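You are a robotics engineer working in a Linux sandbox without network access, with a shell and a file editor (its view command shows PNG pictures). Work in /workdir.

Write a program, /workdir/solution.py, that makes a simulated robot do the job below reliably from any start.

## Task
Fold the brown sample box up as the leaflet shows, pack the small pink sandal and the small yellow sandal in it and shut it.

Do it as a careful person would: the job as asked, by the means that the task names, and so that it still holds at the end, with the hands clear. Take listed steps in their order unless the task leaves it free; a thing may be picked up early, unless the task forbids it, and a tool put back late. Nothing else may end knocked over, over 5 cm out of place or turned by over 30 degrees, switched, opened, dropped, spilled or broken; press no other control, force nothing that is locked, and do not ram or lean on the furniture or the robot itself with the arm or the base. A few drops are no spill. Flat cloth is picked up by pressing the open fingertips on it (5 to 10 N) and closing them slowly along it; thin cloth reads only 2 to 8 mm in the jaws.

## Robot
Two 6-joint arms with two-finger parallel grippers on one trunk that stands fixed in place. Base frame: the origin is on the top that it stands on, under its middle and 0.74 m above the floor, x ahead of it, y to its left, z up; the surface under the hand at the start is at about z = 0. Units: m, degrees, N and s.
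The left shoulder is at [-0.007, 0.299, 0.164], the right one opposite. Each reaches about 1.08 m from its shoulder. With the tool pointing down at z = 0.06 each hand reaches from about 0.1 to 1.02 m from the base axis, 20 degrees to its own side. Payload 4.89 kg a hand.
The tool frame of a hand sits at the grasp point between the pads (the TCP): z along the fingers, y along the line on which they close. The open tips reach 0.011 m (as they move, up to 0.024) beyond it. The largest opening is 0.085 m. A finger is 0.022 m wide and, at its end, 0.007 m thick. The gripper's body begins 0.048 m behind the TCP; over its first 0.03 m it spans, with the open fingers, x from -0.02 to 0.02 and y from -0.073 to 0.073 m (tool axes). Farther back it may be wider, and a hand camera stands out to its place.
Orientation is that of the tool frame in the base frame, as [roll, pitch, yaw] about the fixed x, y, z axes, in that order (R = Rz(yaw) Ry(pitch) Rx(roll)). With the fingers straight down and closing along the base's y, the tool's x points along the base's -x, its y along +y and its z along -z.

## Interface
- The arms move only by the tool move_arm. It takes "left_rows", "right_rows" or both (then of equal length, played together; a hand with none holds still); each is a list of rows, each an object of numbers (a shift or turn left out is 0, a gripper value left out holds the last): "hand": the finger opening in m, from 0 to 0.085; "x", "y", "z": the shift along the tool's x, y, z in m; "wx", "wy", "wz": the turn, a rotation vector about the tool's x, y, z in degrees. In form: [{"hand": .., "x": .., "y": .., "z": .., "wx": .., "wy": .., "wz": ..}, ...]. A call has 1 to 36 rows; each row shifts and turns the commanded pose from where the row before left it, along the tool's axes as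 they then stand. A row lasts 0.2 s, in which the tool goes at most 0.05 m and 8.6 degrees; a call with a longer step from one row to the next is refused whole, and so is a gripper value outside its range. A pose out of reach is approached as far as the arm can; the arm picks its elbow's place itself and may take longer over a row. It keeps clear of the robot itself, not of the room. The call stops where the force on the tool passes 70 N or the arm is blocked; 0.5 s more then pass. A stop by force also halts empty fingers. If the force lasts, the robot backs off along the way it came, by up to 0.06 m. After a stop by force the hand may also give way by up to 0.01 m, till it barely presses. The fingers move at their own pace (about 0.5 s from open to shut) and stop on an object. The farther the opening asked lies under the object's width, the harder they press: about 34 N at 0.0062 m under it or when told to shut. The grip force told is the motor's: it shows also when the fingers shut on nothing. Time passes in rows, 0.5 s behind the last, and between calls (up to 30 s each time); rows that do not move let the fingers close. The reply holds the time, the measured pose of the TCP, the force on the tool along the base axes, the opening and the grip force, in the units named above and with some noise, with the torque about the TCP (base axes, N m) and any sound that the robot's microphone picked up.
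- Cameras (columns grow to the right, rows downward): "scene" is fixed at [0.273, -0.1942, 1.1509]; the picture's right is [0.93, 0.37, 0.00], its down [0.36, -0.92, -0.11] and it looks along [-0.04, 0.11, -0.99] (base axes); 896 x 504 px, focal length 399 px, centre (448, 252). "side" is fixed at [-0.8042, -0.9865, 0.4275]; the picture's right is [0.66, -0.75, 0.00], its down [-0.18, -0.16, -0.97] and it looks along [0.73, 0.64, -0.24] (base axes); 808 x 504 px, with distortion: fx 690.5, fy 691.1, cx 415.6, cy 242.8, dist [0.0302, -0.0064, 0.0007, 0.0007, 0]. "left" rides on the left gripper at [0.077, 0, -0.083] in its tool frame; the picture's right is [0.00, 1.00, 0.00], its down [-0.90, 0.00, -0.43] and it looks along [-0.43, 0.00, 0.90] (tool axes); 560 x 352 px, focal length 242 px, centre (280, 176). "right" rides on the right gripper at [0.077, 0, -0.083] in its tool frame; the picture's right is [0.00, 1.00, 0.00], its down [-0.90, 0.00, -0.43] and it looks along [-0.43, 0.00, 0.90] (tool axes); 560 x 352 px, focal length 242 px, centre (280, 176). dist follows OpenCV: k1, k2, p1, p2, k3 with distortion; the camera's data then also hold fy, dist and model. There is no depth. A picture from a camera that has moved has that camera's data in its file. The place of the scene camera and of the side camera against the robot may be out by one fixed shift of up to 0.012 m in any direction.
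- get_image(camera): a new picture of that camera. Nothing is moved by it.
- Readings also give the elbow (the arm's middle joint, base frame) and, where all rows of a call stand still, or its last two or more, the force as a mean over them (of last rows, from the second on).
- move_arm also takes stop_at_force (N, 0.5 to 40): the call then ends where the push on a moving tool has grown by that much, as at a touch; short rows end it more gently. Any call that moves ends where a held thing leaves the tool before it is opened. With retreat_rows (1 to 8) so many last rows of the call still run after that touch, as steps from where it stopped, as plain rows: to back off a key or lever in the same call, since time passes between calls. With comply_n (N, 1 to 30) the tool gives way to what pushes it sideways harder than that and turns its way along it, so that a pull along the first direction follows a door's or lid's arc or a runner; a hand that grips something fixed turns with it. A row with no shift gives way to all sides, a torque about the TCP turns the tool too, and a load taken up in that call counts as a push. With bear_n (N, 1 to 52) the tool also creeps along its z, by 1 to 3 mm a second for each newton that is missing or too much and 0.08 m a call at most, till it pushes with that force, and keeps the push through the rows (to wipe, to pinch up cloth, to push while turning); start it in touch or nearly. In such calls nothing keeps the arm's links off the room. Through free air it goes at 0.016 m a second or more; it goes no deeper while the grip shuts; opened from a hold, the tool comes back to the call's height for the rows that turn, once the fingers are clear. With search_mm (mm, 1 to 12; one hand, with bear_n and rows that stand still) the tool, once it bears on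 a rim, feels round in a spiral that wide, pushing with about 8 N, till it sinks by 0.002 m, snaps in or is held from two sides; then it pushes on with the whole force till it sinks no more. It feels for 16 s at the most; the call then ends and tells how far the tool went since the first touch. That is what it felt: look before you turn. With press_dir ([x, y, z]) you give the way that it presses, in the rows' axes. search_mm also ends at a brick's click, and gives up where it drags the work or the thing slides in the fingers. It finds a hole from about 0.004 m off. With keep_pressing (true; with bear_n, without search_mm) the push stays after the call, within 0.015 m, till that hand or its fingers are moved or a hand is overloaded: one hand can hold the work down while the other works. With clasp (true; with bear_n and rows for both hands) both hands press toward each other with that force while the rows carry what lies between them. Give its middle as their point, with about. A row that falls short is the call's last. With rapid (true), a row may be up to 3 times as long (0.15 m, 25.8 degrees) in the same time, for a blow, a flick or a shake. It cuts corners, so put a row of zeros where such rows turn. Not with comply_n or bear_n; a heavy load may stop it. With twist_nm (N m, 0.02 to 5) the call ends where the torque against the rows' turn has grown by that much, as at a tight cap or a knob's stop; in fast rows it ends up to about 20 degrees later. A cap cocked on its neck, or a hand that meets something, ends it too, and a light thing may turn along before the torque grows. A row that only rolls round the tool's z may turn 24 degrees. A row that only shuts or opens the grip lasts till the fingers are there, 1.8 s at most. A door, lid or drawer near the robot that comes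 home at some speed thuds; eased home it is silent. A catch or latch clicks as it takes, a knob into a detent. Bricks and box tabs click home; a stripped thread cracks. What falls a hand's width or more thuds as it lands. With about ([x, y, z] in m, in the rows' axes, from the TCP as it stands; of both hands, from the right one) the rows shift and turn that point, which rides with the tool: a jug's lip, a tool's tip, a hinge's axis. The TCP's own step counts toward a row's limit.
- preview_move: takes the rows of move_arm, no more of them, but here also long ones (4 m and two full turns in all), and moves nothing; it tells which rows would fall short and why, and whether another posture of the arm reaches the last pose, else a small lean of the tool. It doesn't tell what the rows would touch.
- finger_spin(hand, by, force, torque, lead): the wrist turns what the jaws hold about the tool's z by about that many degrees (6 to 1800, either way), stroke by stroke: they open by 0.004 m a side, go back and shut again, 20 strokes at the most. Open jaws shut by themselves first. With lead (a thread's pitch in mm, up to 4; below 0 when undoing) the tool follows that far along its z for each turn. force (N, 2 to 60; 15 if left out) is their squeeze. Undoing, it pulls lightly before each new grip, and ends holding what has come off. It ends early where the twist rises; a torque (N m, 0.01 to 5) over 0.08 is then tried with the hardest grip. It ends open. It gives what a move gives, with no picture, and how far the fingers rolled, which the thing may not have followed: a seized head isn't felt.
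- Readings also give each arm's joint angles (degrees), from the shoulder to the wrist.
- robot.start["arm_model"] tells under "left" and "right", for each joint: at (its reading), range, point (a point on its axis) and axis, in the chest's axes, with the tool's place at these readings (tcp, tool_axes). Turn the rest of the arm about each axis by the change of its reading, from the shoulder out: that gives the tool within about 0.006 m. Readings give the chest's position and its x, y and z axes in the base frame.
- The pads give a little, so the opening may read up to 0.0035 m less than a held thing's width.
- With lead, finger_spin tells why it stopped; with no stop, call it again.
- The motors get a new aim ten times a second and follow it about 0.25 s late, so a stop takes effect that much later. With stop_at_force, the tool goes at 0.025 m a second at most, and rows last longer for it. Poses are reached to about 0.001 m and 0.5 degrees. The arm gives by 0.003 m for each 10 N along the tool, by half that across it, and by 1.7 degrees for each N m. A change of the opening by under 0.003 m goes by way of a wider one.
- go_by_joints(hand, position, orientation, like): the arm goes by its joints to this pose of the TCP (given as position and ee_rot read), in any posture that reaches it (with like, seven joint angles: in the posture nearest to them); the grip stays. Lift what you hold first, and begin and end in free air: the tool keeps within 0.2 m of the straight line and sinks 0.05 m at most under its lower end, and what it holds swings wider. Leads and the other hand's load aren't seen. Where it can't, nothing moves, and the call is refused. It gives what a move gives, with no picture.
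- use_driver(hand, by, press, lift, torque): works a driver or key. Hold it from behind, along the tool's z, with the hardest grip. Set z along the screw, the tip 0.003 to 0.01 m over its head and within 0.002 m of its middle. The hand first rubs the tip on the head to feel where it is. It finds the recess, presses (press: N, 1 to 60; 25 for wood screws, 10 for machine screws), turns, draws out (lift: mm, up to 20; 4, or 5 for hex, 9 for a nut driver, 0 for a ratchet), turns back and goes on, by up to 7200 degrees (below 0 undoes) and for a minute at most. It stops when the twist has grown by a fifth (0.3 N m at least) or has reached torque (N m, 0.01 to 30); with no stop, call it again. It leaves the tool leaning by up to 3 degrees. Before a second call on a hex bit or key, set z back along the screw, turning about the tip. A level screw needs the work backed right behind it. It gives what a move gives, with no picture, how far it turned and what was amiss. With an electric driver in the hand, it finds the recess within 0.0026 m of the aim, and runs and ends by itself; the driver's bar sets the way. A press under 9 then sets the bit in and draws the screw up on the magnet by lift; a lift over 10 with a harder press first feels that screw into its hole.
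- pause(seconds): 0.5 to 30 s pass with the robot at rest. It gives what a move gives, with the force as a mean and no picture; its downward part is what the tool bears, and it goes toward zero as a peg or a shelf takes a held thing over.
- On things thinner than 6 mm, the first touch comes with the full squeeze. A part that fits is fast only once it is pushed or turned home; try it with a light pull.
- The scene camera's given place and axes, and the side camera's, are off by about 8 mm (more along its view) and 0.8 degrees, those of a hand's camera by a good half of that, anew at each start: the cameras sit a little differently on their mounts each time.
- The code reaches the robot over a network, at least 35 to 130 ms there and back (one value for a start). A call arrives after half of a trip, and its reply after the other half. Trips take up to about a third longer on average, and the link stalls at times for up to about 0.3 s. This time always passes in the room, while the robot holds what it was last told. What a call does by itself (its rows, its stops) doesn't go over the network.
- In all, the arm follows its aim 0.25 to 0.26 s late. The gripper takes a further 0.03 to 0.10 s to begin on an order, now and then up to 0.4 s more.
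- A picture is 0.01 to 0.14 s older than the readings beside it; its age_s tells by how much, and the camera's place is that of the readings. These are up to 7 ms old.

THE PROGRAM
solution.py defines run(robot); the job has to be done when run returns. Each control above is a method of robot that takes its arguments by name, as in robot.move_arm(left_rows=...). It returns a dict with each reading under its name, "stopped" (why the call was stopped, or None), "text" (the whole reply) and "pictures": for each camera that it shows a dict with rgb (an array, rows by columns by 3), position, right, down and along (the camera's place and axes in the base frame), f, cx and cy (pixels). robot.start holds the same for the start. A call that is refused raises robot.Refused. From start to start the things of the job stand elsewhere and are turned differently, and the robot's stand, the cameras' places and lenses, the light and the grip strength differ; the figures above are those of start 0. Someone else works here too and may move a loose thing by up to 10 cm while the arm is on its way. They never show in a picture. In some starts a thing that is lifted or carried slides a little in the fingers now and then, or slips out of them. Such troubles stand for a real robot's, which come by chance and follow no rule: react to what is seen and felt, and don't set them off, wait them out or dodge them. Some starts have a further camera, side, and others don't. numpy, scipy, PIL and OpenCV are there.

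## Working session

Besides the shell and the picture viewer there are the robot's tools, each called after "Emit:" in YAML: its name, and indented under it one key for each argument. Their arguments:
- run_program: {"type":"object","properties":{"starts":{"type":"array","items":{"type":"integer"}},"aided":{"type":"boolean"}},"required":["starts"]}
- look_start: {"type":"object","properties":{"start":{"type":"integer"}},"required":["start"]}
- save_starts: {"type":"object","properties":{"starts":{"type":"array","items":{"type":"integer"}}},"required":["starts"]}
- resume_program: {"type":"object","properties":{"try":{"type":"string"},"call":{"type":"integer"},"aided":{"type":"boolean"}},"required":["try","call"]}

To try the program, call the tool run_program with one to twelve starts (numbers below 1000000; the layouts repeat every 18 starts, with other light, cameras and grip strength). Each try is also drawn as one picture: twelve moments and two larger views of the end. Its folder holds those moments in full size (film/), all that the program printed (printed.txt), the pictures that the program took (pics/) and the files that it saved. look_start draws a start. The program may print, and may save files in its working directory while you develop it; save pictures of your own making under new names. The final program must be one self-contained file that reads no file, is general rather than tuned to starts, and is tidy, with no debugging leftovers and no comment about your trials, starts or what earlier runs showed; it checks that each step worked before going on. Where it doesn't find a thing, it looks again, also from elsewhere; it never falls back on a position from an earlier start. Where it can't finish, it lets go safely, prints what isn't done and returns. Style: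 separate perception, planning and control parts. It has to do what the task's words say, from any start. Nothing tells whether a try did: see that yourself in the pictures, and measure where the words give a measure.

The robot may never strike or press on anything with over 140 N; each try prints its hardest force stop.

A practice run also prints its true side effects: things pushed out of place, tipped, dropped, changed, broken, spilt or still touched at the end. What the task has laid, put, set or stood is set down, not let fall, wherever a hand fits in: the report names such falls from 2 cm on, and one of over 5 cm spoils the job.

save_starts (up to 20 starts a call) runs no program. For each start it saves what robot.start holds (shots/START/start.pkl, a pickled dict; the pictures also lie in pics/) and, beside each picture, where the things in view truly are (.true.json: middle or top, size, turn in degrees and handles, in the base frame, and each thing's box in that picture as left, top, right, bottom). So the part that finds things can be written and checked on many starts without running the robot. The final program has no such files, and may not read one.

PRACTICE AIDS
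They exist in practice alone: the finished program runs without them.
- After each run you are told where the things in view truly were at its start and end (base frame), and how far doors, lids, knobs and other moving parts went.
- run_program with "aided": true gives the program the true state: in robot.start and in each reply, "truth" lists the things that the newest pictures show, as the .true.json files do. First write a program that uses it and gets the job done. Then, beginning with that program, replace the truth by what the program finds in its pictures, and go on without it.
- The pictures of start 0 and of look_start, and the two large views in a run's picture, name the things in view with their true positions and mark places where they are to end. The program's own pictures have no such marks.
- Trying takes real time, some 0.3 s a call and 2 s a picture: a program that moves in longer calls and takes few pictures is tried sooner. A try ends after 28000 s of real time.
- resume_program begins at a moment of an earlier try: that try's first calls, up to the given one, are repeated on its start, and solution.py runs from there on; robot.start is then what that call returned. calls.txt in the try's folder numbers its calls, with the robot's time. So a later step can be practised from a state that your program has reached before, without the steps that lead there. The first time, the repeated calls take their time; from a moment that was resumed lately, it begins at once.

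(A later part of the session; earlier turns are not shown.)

```bash
cd /workdir; cat src/a_vision.py
```

```text
# ----------------------------------------------------------------------------------------------
# Perception
# ----------------------------------------------------------------------------------------------

CAMERAS = ("scene", "left", "right")
MOUNT_DOUBT = np.array([(0.008, 0.008, 0.016, 0.8, 0.8, 0.8, 0.3), *[(0.004, 0.004, 0.009, 0.4, 0.4, 0.4, 0.3)] * 2])
WORK_AREA, TABLE_EDGE = (vec(-0.06, -0.45), vec(0.42, 0.38)), -0.045


def lookup(image, pixels):
    """The image's values at the pixels; zero beyond its border."""
    flat = pixels.astype(np.float32).reshape(len(pixels), -1, 2)
    return cv2.remap(image, flat, None, cv2.INTER_LINEAR).reshape(pixels.shape[:-1])


class View:
    """A picture, sorted by colour, with its camera. The mount holds that camera's shift, turn and edge bias."""

    def __init__(self, name, picture, mounts):
        self.camera, self.mounts = CAMERAS.index(name), mounts
        self.position = vec(*picture["position"])
        self.axes = frame(vec(*picture["along"]), vec(*picture["right"]))
        self.focal, self.centre = picture["f"], vec(picture["cx"], picture["cy"]) - 0.5
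        rgb = cv2.GaussianBlur(np.asarray(picture["rgb"], np.float32), (0, 0), 0.8) + 4
        self.red, self.blue = (np.log(rgb[..., i] / rgb[..., 1]) for i in (0, 2))
        self.light = rgb[..., 1]
        self.card = self.where((self.red > 0.06) & (self.red < 0.5) & (self.blue < -0.16) & (self.blue > -0.7))
        self.green = self.where((self.red < -0.13) & (self.blue < -0.02))
        self.known = self.card + self.green
        self.straps = {"pink": self.where((self.red > 0.17) & (self.blue > -0.04)),
                       "yellow": self.where((self.red > -0.05) & (self.red < 0.4) & (self.blue < -0.6))}
        self.pale = np.maximum(self.where(self.red > 0) * np.clip(4 * self.blue + 1.7, 0.1, 1), self.straps["yellow"])
        self.pale += np.log(np.maximum(self.light, 60) / np.median(self.light))

    def where(self, condition):
        return (condition & (self.light > 22)).astype(np.float32)

    def in_camera(self, points, mounts=None):
        mount = (self.mounts if mounts is None else mounts)[self.camera]
        return ((points - self.position) @ self.axes - mount[:3]) @ Rotation.from_rotvec(mount[3:6], degrees=True).as_matrix()

    def pixels(self, points, mounts=None):
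        local = self.in_camera(points, mounts)
        return self.centre + self.focal * local[..., :2] / np.maximum(local[..., 2:], 0.02)

    def sample(self, image, points):
        return lookup(image, self.pixels(points))


def outline(view, frames):
    """Points along the box's outline in the view: their panel, place in the blank, pixel and outward direction."""
    hulls, samples = [], []
    for panel, (slab, axes, origin) in enumerate(zip(SLABS, *frames)):
        corners = view.pixels(slab @ axes.T + origin)
        first = cv2.convexHull(corners.astype(np.float32), returnPoints=False).ravel()
        second = np.roll(first, -1)
        edges = corners[second] - corners[first]
        lengths = np.hypot(*edges.T) + 1e-9
        normals = edges[:, ::-1] * vec(1, -1) / lengths[:, None]
        hulls.append((normals, dots(normals, corners[first])))
        for a, b, length, normal in zip(slab[first], slab[second], lengths, normals):
            count = int(min(length / 4, np.linalg.norm(b - a) / 0.005))
            samples += [(panel, *(a + (b - a) * (i + 0.5) / count), *normal) for i in range(count)]
    samples = np.array(samples)
    panels, spots, normals = samples[:, 0].astype(int), samples[:, 1:4], samples[:, 4:]
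    points = placed(frames, panels, spots)
    pixels = view.pixels(points)
    probes = pixels + vec(0, 4, -2.5)[:, None, None] * normals
    apart = np.min([(probes @ sides.T - offsets).max(-1) for sides, offsets in hulls], 0)
    kept = (apart[0] > -0.05) & (apart[1] > 2.5) & (apart[2] < -0.5) & (view.in_camera(points)[:, 2] > 0.05)
    kept &= ((pixels > 0) & (pixels < view.light.shape[::-1])).all(1)
    return panels[kept], spots[kept], pixels[kept], normals[kept]


def placed(frames, panels, spots):
    return np.einsum("nij,nj->ni", frames[0][panels], spots) + frames[1][panels]


def card_edges(view, pixels, normals, reach):
    """How far out from each pixel the card gives way to the green ground; not a number where that isn't seen."""
    offsets = np.arange(-reach - 3, reach + 4.0)
    line = pixels[:, None] + offsets[:, None] * normals[:, None]
    red, card, green = lookup(view.red, line) + 0.05, lookup(view.card, line) > 0.7, lookup(view.green, line) > 0.7
    before, after = red[:, 3:-4], red[:, 4:-3]
    found = (before > 0) & (after <= 0) & (card[:, 1:-6] | card[:, :-7]) & (green[:, 6:-1] | green[:, 7:])
    places = np.where(found, offsets[3:-4] + before / np.maximum(before - after, 1e-6), np.inf)
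    nearest = places[np.arange(len(places)), np.argmin(np.abs(places), 1)]
    return np.where(np.isfinite(nearest), nearest, np.nan)


class Fit:
    """The box's place and crease angles that make its outline agree with the views.

    The state holds x, y, the turn and the creases' angles, and with calibrate also the cameras' mounts."""

    def __init__(self, views, box, angles, loose=(), calibrate=False):
        self.views, self.size = views, 3 + len(CREASES)
        self.state = self.expected = vec(*box.origin[:2], box.angle, *[angles[crease] for crease in CREASES])
        self.doubt = vec(0.01, 0.01, 3, *[15 if crease in loose else 4 if abs(angles[crease]) > 8 else 0.7 for crease in CREASES])
        if calibrate:
            self.state, self.doubt = np.append(self.state, views[0].mounts), np.append(self.doubt, MOUNT_DOUBT)
            self.expected = np.append(self.expected, 0 * MOUNT_DOUBT)
        self.refine(*(0.02, 0.012) * calibrate, 0.012, 0.007, 0.004, 0.003)
        self.box, self.angles = self.unpacked(self.state)
        self.agreed, self.denied = votes(views, self.box, self.angles)
        self.merit = self.agreed - self.denied
        self.plausible = self.agreed > max(40, 5 * self.denied)
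        self.sound = self.plausible and (self.spread[:3] < (0.0012, 0.0012, 0.6)).all()

    @staticmethod
    def unpacked(state):
        return Place(*state[:3]), dict(zip(CREASES, state[3:]))

    def frames(self, state):
        return panel_frames(*self.unpacked(state))

    def mounts(self, state):
        return state[self.size:].reshape(3, -1) if len(state) > self.size else self.views[0].mounts

    def matches(self, reach):
        for view in self.views:
            panels, spots, pixels, normals = outline(view, self.frames(self.state))
            if len(panels):
                pixel = np.median(view.in_camera(placed(self.frames(self.state), panels, spots))[:, 2]) / view.focal
                span = int(np.clip(reach / pixel, 3, 25))
                out = card_edges(view, pixels, normals, span)
                seen = ~np.isnan(out)
                yield view, panels[seen], spots[seen], (pixels + out[:, None] * normals)[seen], normals[seen], span

    def misses(self, state, matches):
        frames, mounts = self.frames(state), self.mounts(state)
        return np.concatenate([np.zeros(0)] + [
            dots(view.pixels(placed(frames, panels, spots), mounts) - pixels, normals) + mounts[view.camera, 6]
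            for view, panels, spots, pixels, normals, _ in matches])

    def refine(self, *reaches):
        """Finds the edges within each reach of the outline in turn, and moves the outline onto them."""
        for reach in reaches:
            matches = list(self.matches(reach))
            misses = self.misses(self.state, matches)
            slopes = np.column_stack([(self.misses(self.state + 0.01 * step, matches) - misses) / 0.01
                                      for step in np.diag(self.doubt)])
            spans = np.concatenate([np.zeros(0)] + [np.full(len(match[1]), match[-1]) for match in matches])
            offset, change = (self.state - self.expected) / self.doubt, np.zeros(len(self.state))
            for share in (1.0, 0.5, 0.3, 0.2, 0.2):
                weights = 0.3 / (1 + ((misses + slopes @ change) / (share * spans)) ** 2) ** 2
                covariance = np.linalg.inv(slopes.T * weights @ slopes + np.eye(len(change)))
                change = -covariance @ (slopes.T @ (weights * misses) + offset)
            self.state = self.state + change * self.doubt
            self.spread = np.sqrt(np.diag(covariance)) * self.doubt
            self.views[0].mounts[:] = self.mounts(self.state)


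def votes(views, box, angles):
    """At how many points of the box's outline the views bear it out, and at how many they don't."""
    frames, agreed, denied = panel_frames(box, angles), 0, 0
    for view in views:
        _, _, pixels, normals = outline(view, frames)
        if len(pixels):
            met = np.abs(card_edges(view, pixels, normals, 3)) < 2
            wrong = (lookup(view.green, pixels - 2.5 * normals) > 0.7) | (lookup(view.card, pixels + 3 * normals) > 0.7)
            agreed, denied = agreed + met.sum(), denied + (wrong & ~met).sum()
    return agreed, denied


def best_place(layers, low, high, angles, cell):
    """The place between low and high, and the turn, at which a pattern meets the most evidence.

    Each layer has points of the pattern, their weights, and a function that gives the evidence at places in the room."""
    margin = math.ceil(max(np.hypot(*points[:, :2].T).max() for points, _, _ in layers) / cell) + 1
    nx, ny = np.ceil((high - low) / cell).astype(int) + 1
    grid, terms = grid_over(low - margin * cell, (nx + 2 * margin, ny + 2 * margin), cell), []
    for points, weights, evidence in layers:
        maps = {height: evidence(grid + height * UP) for height in set(points[:, 2])}
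        terms += [maps[height] * np.float32(weight) for height, weight in zip(points[:, 2], weights + np.zeros(len(points)))]
    points, best = np.concatenate([layer[0] for layer in layers]), (-np.inf,)
    for angle in angles:
        total = np.zeros((nx, ny), np.float32)
        for term, (i, j, _) in zip(terms, np.rint(points @ turn(UP, angle).T / cell).astype(int) + margin):
            total += term[i:i + nx, j:j + ny]
        i, j = np.unravel_index(np.argmax(total), total.shape)
        best = max(best, (total[i, j], low[0] + cell * i, low[1] + cell * j, angle))
    return Place(*best[1:])


def search_box(views, angles, low, high, turns):
    """Roughly where the box lies: card on its panels and none round it."""
    frames, inside, around = panel_frames(Place(0, 0, 0), angles), [], []
    shadows = [cv2.convexHull((slab @ axes.T + origin)[:, :2].astype(np.float32)) for slab, axes, origin in zip(SLABS, *frames)]
    for panel, axes, origin in zip(PANELS.values(), *frames):
        corners = np.array([(*corner, CARD) for corner in panel[3]]) @ axes.T + origin
        for a, b in zip(corners, np.roll(corners, -1, 0)):
            out = unit(cross(b - a, axes[:, 2]))
            out *= np.sign(out @ (a - corners.mean(0)))
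            for share in np.arange(0.008, np.linalg.norm(b - a), 0.02):
                point = a + share * unit(b - a)
                free = [far for far in (0.008, 0.025) if all(
                    cv2.pointPolygonTest(shadow, tuple((point + far * out)[:2]), True) < -0.004 for shadow in shadows)]
                around += [point + far * out for far in free]
                inside += [point - far * out for far in free or (0.01,)]
    points = np.array(inside + around)
    points[:, 2] = np.round(points[:, 2] / 0.02) * 0.02

    def evidence(places):
        return sum(view.sample(view.card - view.green, places) for view in views)

    return best_place([(points, np.repeat([1.0, -1.0], [len(inside), len(around)]), evidence)], low, high, turns, 0.006)


def ear_angle(views, box, angles, ear):
    """The angle at which a hand's camera shows the flutes of the ear's upper edge; None if none does."""
    (_, side, end), panel, best = ear, list(PANELS).index(ear), (0.2, None)
    lines = np.array([[(side * (HALF_U + EAR_OUTLINE[-1][1]), end * (EAR_V + far), CARD / 2 + aside)
                       for far in np.linspace(0.008, 0.042, 35)] for aside in (0, 0.005, -0.005)])
    for angle in np.arange(-48.0, 112.0, 2.0):
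        axes, origins = panel_frames(box, {**angles, ear: angle})
        edge, *beside = lines @ axes[panel].T + origins[panel]
        for view in (view for view in views if view.camera):
            light = np.log(view.sample(view.light, edge) + 1)
            clear = (view.sample(view.known, np.array(beside)) > 0.7).all(0) & (view.in_camera(edge)[:, 2] > 0.05)
            ripple = np.median(np.abs(light[6:] + light[:-6] - 2 * light[3:-3]) * clear[3:-3])
            best = max(best, (ripple, angle), key=lambda scored: scored[0])
    return best[1]


def refolded(fit, loose):
    """Tries other angles for one crease after another, while a good part of the outline is denied."""
    for _ in range(3):
        if fit.denied < 15:
            break
        changes = [(crease, fit.angles[crease] + sign * size) for crease in CREASES if crease in loose or not fit.plausible
                   for size in (4, 8, 15, 25, 40, 60, 85) for sign in (1, -1)]
        changes = [change for change in changes if min(-5, fit.angles[change[0]]) < change[1] < 115]
        changes.sort(key=lambda change: -np.subtract(*votes(fit.views, fit.box, {**fit.angles, change[0]: change[1]})))
        fits = [Fit(fit.views, fit.box, {**fit.angles, crease: angle}, {crease}) for crease, angle in changes[:3]]
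        fits = [other for other in fits if other.agreed > fit.agreed + 10 and other.denied < fit.denied - 8]
        if not fits:
            break
        fit = max(fits, key=lambda other: other.merit)
    return fit


def track_box(views, box, angles, guesses):
    """The best fit near the box's last place, or farther off. Each guess tells angles that creases may have now, the likeliest first."""
    loose = {crease for guess in guesses for crease in guess}

    def best_near(place):
        fits = [Fit(views, place, {**angles, **guess}, loose) for guess in guesses]
        best, unchanged = max(fits, key=lambda fit: fit.merit - 2 * fits.index(fit)), fits[guesses.index({})]
        if abs(best.merit - unchanged.merit) < 5 and any(abs(best.angles[crease] - unchanged.angles[crease]) > 25 for crease in loose):
            best.sound = False
        return best

    fit = best_near(box)
    if not fit.plausible:
        place = search_box(views, fit.angles, box.origin[:2] - 0.14, box.origin[:2] + 0.14, box.angle + np.arange(-60, 61, 4))
        fit = max(fit, best_near(place), key=lambda other: other.merit)
    fit = refolded(fit, loose)
    for ear in EARS:
        if fit.angles["side", ear[1]] > 60 and (ear in loose or 0 < angles[ear] < 70):
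            seen = ear_angle(views, fit.box, fit.angles, ear)
            if seen is not None and abs(seen - fit.angles[ear]) > 10:
                other = Fit(views, fit.box, {**fit.angles, ear: seen})
                fit = other if other.merit > fit.merit - 8 else fit
    return fit


ON_STRAPS = np.array([(u, v, z) for u in (0.01, 0.016, 0.022, 0.037, 0.042, 0.047)
                      for v, z in ((0, 0.028), (0.009, 0.028), (-0.009, 0.028), (0.018, 0.022), (-0.018, 0.022))])
OFF_STRAPS = np.array([(u, v, 0.028) for u in (-0.006, 0.001, 0.03, 0.055, 0.062) for v in (0, 0.009, -0.009)]
                      + [(u, v, 0.022) for u in (0.01, 0.022, 0.037, 0.047) for v in (0.029, -0.029)])


def shows_sandal(views, colour, sandal):
    """Whether a view from above shows the straps at that place."""
    for view in views:
        on, off = (view.sample(view.straps[colour], points @ sandal.axes.T + sandal.origin).mean() for points in (ON_STRAPS, OFF_STRAPS))
        if on - off > 0.4 and unit(view.position - sandal.origin)[2] > 0.6:
            return True
    return False


def search_sandal(views, colour, low, high):
    """The sandal's place, by its straps and its sole's outline; None if no view shows it."""
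    along = np.roll(SOLE, -1, 0) - np.roll(SOLE, 1, 0)
    outward = along[:, ::-1] * vec(-1, 1) / np.hypot(*along.T)[:, None]

    def straps(places):
        return sum(view.sample(view.straps[colour], places) for view in views) * (places[..., 0] > TABLE_EDGE)

    def sole(places):
        return sum(view.sample(view.pale, places) for view in views)

    sandal = Place(0, 0, 0)
    for cell, turns in ((0.004, np.arange(0, 360, 10)), (0.001, np.arange(-12, 13, 1.5))):
        rim = np.array([(*point, SOLE_TOP) for side in (-1, 1) for point in SOLE + side * (cell + 0.001) * outward])
        sandal = best_place([(ON_STRAPS, 1.0, straps), (OFF_STRAPS, -0.7, straps), (rim, np.repeat([0.6, -0.6], len(SOLE)), sole)],
                            low, high, sandal.angle + turns, cell)
        low, high = sandal.origin[:2] - 0.008, sandal.origin[:2] + 0.008
    return sandal if shows_sandal(views, colour, sandal) else None


def find_heaps(views, box, sandals):
    """Domes (two ends, radius) over whatever else stands on the table ahead of the robot."""
    cell = 0.01
    grid = grid_over((0.17, -0.72), (46, 110), cell)

    def open_to(view, height):
        ground = view.position + (grid + height * UP - view.position) * view.position[2] / (view.position[2] - height)
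        known = [(off_blank(box, ground) < cell) & (view.sample(view.card, ground) > 0.5)]
        known += [(np.abs(sandal.local(ground)) < (0.08, 0.04, 1)).all(-1) for sandal in sandals]
        return np.any(known, 0) | (view.sample(view.green * (view.red > -0.6), ground) > 0.5)

    free = np.all([np.any([open_to(view, height) for view in views], 0) for height in (0.0, 0.04)], 0)
    patches, _ = ndimage.label(free)
    depth = cell * (ndimage.distance_transform_edt(patches != np.argmax(np.bincount(patches[free]))) - 0.5)
    left, domes = depth.copy(), []
    while left.max() > 0.012 and len(domes) < 60:
        spot = np.unravel_index(np.argmax(left), left.shape)
        top = min(0.6 * depth[spot], 0.15 - depth[spot])
        domes.append((grid[spot] + min(0.0, top) * UP, grid[spot] + top * UP, depth[spot]))
        left[np.linalg.norm(grid - grid[spot], axis=-1) + depth < 1.1 * depth[spot] + 0.014] = 0
    return domes



def covered(views, spots):
    """Those of the spots at which no view shows the card or the ground."""
    return spots[np.max([view.sample(view.known, spots) for view in views], 0) < 0.3]
```

```bash
cd /workdir; cat tools/mont.py; ls runs/103_start91/pics/*.png | tail -92 | sed 's/.*\///;s/.png//' | head -40 | tr '\n' ' '; echo; ls runs/103_start80/pics/*.png | tail -80 | sed 's/.*\///;s/.png//' | tr '\n' ' '; echo; tail -150 runs/103_start80/calls.txt | sed 's/ s move_arm/m/;s/ s get_image/i/' | tr '\n' ';'
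```

```text
import cv2,numpy as np,glob,sys
run=sys.argv[1]; cols=int(sys.argv[2]); ims=[]
for n in sys.argv[3:]:
    f=glob.glob('runs/%s/pics/%03d_*.png'%(run,int(n)))[0]
    im=cv2.imread(f)
    im=cv2.resize(im[40:392,170:730],(560,352)) if 'scene' in f else im
    cv2.putText(im,f.split('/')[-1][:-4],(5,20),0,0.7,(0,0,255),2); ims.append(im)
while len(ims)%cols: ims.append(ims[0]*0)
cv2.imwrite('v/p.png',np.vstack([np.hstack(ims[i:i+cols]) for i in range(0,len(ims),cols)]))
276_left 277_right 279_right 280_scene 282_right 283_scene 286_left 287_scene 304_scene 305_left 306_right 309_scene 310_left 311_right 326_scene 327_left 328_right 330_scene 331_left 332_right 339_scene 340_left 341_right 356_scene 357_left 358_right 360_scene 361_left 362_right 365_right 366_scene 368_right 369_scene 371_right 372_scene 374_right 375_scene 376_scene 377_left 378_right 
382_scene 383_left 384_right 387_right 399_left 400_scene 401_scene 402_left 403_right 404_scene 405_left 406_right 409_right 419_right 420_scene 422_right 423_scene 424_scene 425_left 426_right 427_scene 428_left 429_right 431_right 433_right 434_scene 435_scene 436_left 437_right 438_scene 439_left 440_right 442_right 449_right 450_scene 451_scene 452_left 453_right 454_scene 455_left 456_right 458_right 459_scene 461_right 462_scene 464_right 466_right 467_scene 468_scene 469_left 470_right 471_scene 472_left 473_right 475_left 476_scene 478_right 485_scene 486_left 487_right 488_scene 489_left 490_right 493_right 495_right 496_scene 497_scene 498_left 499_right 500_scene 501_left 502_right 504_left 505_scene 508_right 510_right 511_scene 512_scene 513_left 514_right 
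333 574.1i;334 574.2i;335 574.3i;336 577.9m;337 577.9i;338 579.1m;339 582.1m;340 583.6m;341 585.2m;342 588.2m;343 589.7m;344 590.9m;345 592.4m;346 593.8m;347 593.9i;348 593.9i;349 594.0i;350 594.1i;351 594.4i;352 594.5i;353 594.5i;354 602.6m;355 609.6m;356 609.6i;357 610.8m;358 613.8m;359 615.3m;360 616.9m;361 618.2m;362 619.0m;363 625.4m;364 627.1m;365 627.9m;366 633.4m;367 633.4i;368 633.5i;369 633.7i;370 633.8i;371 633.8i;372 634.1i;373 634.2i;374 634.2i;375 640.0m;376 646.7m;377 646.8i;378 648.1m;379 651.1m;380 652.7m;381 655.2m;382 656.0m;383 656.8m;384 658.5m;385 659.3m;386 661.0m;387 661.0i;388 661.1i;389 669.1m;390 669.2i;391 669.2i;392 669.4i;393 669.5i;394 669.6i;395 669.9i;396 669.9i;397 670.0i;398 676.5m;399 676.5i;400 679.3m;401 679.3i;402 679.4i;403 679.5i;404 679.6i;405 679.7i;406 680.0i;407 680.1i;408 680.1i;409 687.4m;410 687.4i;411 688.6m;412 691.6m;413 693.3m;414 694.9m;415 696.3m;416 703.6m;417 703.6i;418 703.7i;419 703.9i;420 703.9i;421 704.0i;422 704.2i;423 704.3i;424 704.4i;425 706.7m;426 706.7i;427 706.8i;428 708.9m;429 709.0i;430 709.0i;431 712.6m;432 712.7i;433 715.4m;434 715.5i;435 715.5i;436 715.7i;437 715.8i;438 715.8i;439 716.2i;440 716.2i;441 716.3i;442 722.8m;443 722.8i;444 722.9i;445 726.3m;446 726.3i;447 727.5m;448 730.1m;449 730.8m;450 733.2m;451 735.0m;452 737.0m;453 737.0i;454 737.1i;455 737.1i;456 737.5i;457 737.6i;458 737.7i;459 743.4m;460 744.5m;461 744.6i;462 747.1m;463 747.2i;464 747.3i;465 747.4i;466 747.5i;467 747.6i;468 747.8i;469 747.9i;470 748.0i;471 755.1m;472 755.1i;473 755.2i;474 762.3m;475 764.7m;476 764.7i;477 767.3m;478 767.4i;479 767.4i;480 767.6i;481 767.7i;482 767.7i;
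```

```bash
cd /workdir; python3 tools/mont.py 103_start91 3 356 357 358 360 361 362 365 366 368 371 374 375; cp v/p.png v/p91.png; python3 tools/mont.py 103_start80 3 409 419 420 422 431 433 442 449 461 464 466 478; cp v/p.png v/p80.png; cat src/d_view.py; sed -n 60,92p src/a_things.py
```

```text
# ----------------------------------------------------------------------------------------------
# Planning: looks and moves of the whole box
# ----------------------------------------------------------------------------------------------

HAND_CAMERA, SIGHT = vec(0.077, 0, -0.083), unit(vec(-0.22, 0, 0.97))
SIDE_PLACE, FRONT_PLACE, FLAP_PLACE = Place(0.2, -0.135, 28), Place(0.16, -0.13, -4), Place(0.16, -0.19, 45)
WING_PLACE, LID_PLACE = Place(0.155, -0.195, 65), Place(0.19, -0.13, 37)
WORK_PLACES = (SIDE_PLACE, FRONT_PLACE, FLAP_PLACE, WING_PLACE, LID_PLACE)


def viewpoints(target, distance, yaw):
    """Tool poses from which the hand's camera sees the target above the fingers, with the camera side near that yaw."""
    for aside in (0, 45, -45, 90, -90, 135, -135, 180):
        for lean, toward in ((0, 0), *((20, toward) for toward in range(0, 360, 45))):
            axes = pointing_down(yaw + aside, lean, toward)
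            yield abs(aside) * 1e-4 + lean * 2e-4, [(target - axes @ (distance * SIGHT + HAND_CAMERA), axes, 0.0)]


def places_round(place, reach, turns):
    """Places round the given one, the nearest first."""
    shifts = [(x, y, swing) for x in np.linspace(-reach, reach, 9) for y in np.linspace(-reach, reach, 9) for swing in turns]
    shifts.sort(key=lambda shift: math.hypot(shift[0], shift[1], 0.003 * shift[2]))
    return [Place(place.origin[0] + x, place.origin[1] + y, place.angle + swing) for x, y, swing in shifts]


def way_out(place, course):
    """The places along a straight way that begins at the given one; the course counts from its own turn."""
    return [Place(*(place.origin + far * heading(place.angle + course))[:2], place.angle) for far in np.linspace(0, 0.1, 11)]


def plan_place(places, crowding, margin_at, enough):
    """The least crowded of the places that leaves the arms enough margin, else the best compromise; returns its score and the place."""
    best, tested = (-1.0, None), []
    for i in np.argsort(crowding, kind="stable"):
        if (len(tested) < 25 or best[0] < FAIR) and not any(places[i].near(other, 0.016, 1) for other in tested):
            margin = margin_at(places[i])
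            if margin > HOPELESS:
                score = min(margin, AMPLE / 2) + 5 * min(margin, FAIR) - 0.5 * crowding[i]
                best = max(best, (score, places[i]), key=lambda scored: scored[0])
            if margin >= (AMPLE / 2 if tested else enough):
                break
            tested.append(places[i])
    return best


def plan_route(room, box, goal, angles):
    """The box's places on its way to the goal, bent aside where that keeps it off other things."""
    swing, shift = wrap(goal.angle - box.angle), goal.origin - box.origin
    shares, routes = steps(0, 1, 1 / max(1, abs(swing) / 7, np.linalg.norm(shift) / 0.02)), []
    for bend in grid_over((-0.05, -0.05), (5, 5), 0.025).reshape(-1, 3):
        route = [Place(*(box.origin + share * shift + sind(180 * share) * bend)[:2], box.angle + share * swing) for share in shares]
        high, low = room.crowding(route, angles)
        routes.append((np.mean(20 * high + low) + 0.3 * np.linalg.norm(bend), route))
    return min(routes, key=lambda costed: costed[0])[1]


def drag_load(box, heaps):
    """The point at which the flat blank resists sliding: its middle, or nearer a heap that lies on it."""
    depths = [Room([heap]).crowding([box], FLAT)[1][0] for heap in heaps]
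    upon = [heaps[np.argmax(depths)][0] * vec(1, 1, 0)] if max(depths, default=0) > FRINGE else []
    return np.mean([box.at(0, -0.06), *upon * 2], 0)


def spots_under(box, heaps):
    """The spots of the flat blank that a heap may cover."""
    spots = box.origin + SPOTS @ box.axes.T
    return SPOTS[np.min([np.linalg.norm((spots - foot)[:, :2], axis=1) - radius for foot, _, radius in heaps], 0, initial=1) < FRINGE]


def drag_paths(box, goal, load):
    """Closed fingertips slide the flat blank, in line with its load if they can. The card lags behind them."""
    shift = 1.45 * (goal.origin - box.origin)
    for u in (0, 0.05, -0.05):
        for v in (0.04, 0, -0.04, -0.115, -0.18, -0.23):
            for yaw in range(0, 360, 45):
                start = tip_pose(box.at(u, v, CARD), pointing_down(yaw))
                lever = abs(cross(unit(shift), box.at(u, v) - load)[2])
                yield 0.03 * lever + 0.006 * abs(u + 0.3 * shift @ box.u), [raised(start, HOVER), start, (start[0] + shift, *start[1:])]


def brush_strokes(box, spots, course):
    """Parted fingertips sweep over those spots of the flat blank, against its course and past its edge."""
    back, across = heading(box.angle + course), heading(box.angle + course + 90)
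    middle = np.median(spots, 0)
    behind = (spots - middle) @ back
    start, end = middle + (behind.max() + 0.03) * back, middle + (behind.min() - 0.02) * back
    holds = [hold for far in (0.09, 0.14) for aside in (0, 0.06, -0.06, 0.12, -0.12)
             for hold in pins([start + far * back + aside * across], 0.05 * abs(aside))
             if off_blank(box, start + far * back + aside * across) < -0.02]
    for lean in (0, 15, -15):
        for yaw, opening in ((0, 0.03), (180, 0.03), (90, 0.0), (-90, 0.0)):
            axes = turn(across, lean) @ pointing_down(azimuth(back) + yaw)
            path = [tip_pose(tip + (0.001 + TIPS[0] * abs(sind(lean))) * UP, axes, opening) for tip in (start, (start + end) / 2, end)]
            yield abs(lean) * 2e-4 + 0.008 * (not opening), [raised(path[0], HOVER), *path], holds, path


def carry_paths(box, route, sides):
    """The box is slid along the route by a side wall."""
    for side in sides:
        for along in (0.0, 0.03, -0.03):
            for camera in (1, -1):
                crease = side_crease(box, side)
                held = crease.grasp(90, along, camera, 0.0)
                start = (held[0] + 0.016 * crease.out, held[1], 0.07)
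                yield abs(along) * 0.05, [backed(start, 0.06), start, (*held[:2], 0.035), held] + [
                    side_crease(stage, side).grasp(90, along, camera, 0.0) for stage in route]

        panels["wing", s] = ("lid", (s * WING_U, 0), (s, 0), [(s * (WING_U + out), LID_V - far) for far, out in WING_OUTLINE])
        for e in (1, -1):
            panels["ear", s, e] = (("side", s), (0, e * EAR_V), (0, e),
                                   [(s * (HALF_U + up), e * (EAR_V + far)) for far, up in EAR_OUTLINE])
    return panels


PANELS = blank()
CREASES = list(PANELS)[1:]
EARS = [crease for crease in CREASES if crease[0] == "ear"]
SLABS = [np.array([(u, v, z) for u, v in panel[3] for z in (0, CARD)]) for panel in PANELS.values()]
SPOTS = np.array([spot + CARD * UP for spot in grid_over((-0.156, -0.356), (79, 142), 0.004).reshape(-1, 3)
                  if any(cv2.pointPolygonTest(np.float32(panel[3]), tuple(spot[:2]), True) > 0.002 for panel in PANELS.values())])
FLAT = dict.fromkeys(CREASES, 0.0)


def panel_frames(box, angles):
    """For each panel, the turn and the shift that take it from the flat blank to where it is."""
    frames = {"base": (box.axes, box.origin)}
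    for name in CREASES:
        parent, hinge, out, _ = PANELS[name]
        fold, hinge = turn(vec(out[1], -out[0], 0), angles[name]), vec(*hinge, CARD / 2)
        axes, origin = frames[parent]
        frames[name] = (axes @ fold, origin + axes @ (hinge - fold @ hinge))
    return np.array([axes for axes, _ in frames.values()]), np.array([origin for _, origin in frames.values()])


def off_blank(box, points):
    """How far the points lie outside the flat blank."""
    u, v, _ = np.moveaxis(box.local(points), -1, 0)
    return np.min([np.max([abs(u) - half, v - front, back - v], 0) for half, back, front in (
        (HALF_U + WALL, FLAP_V, EAR_V + EAR), (HALF_U, FLAP_V - FLAP, INNER_V + INNER))], 0)
```

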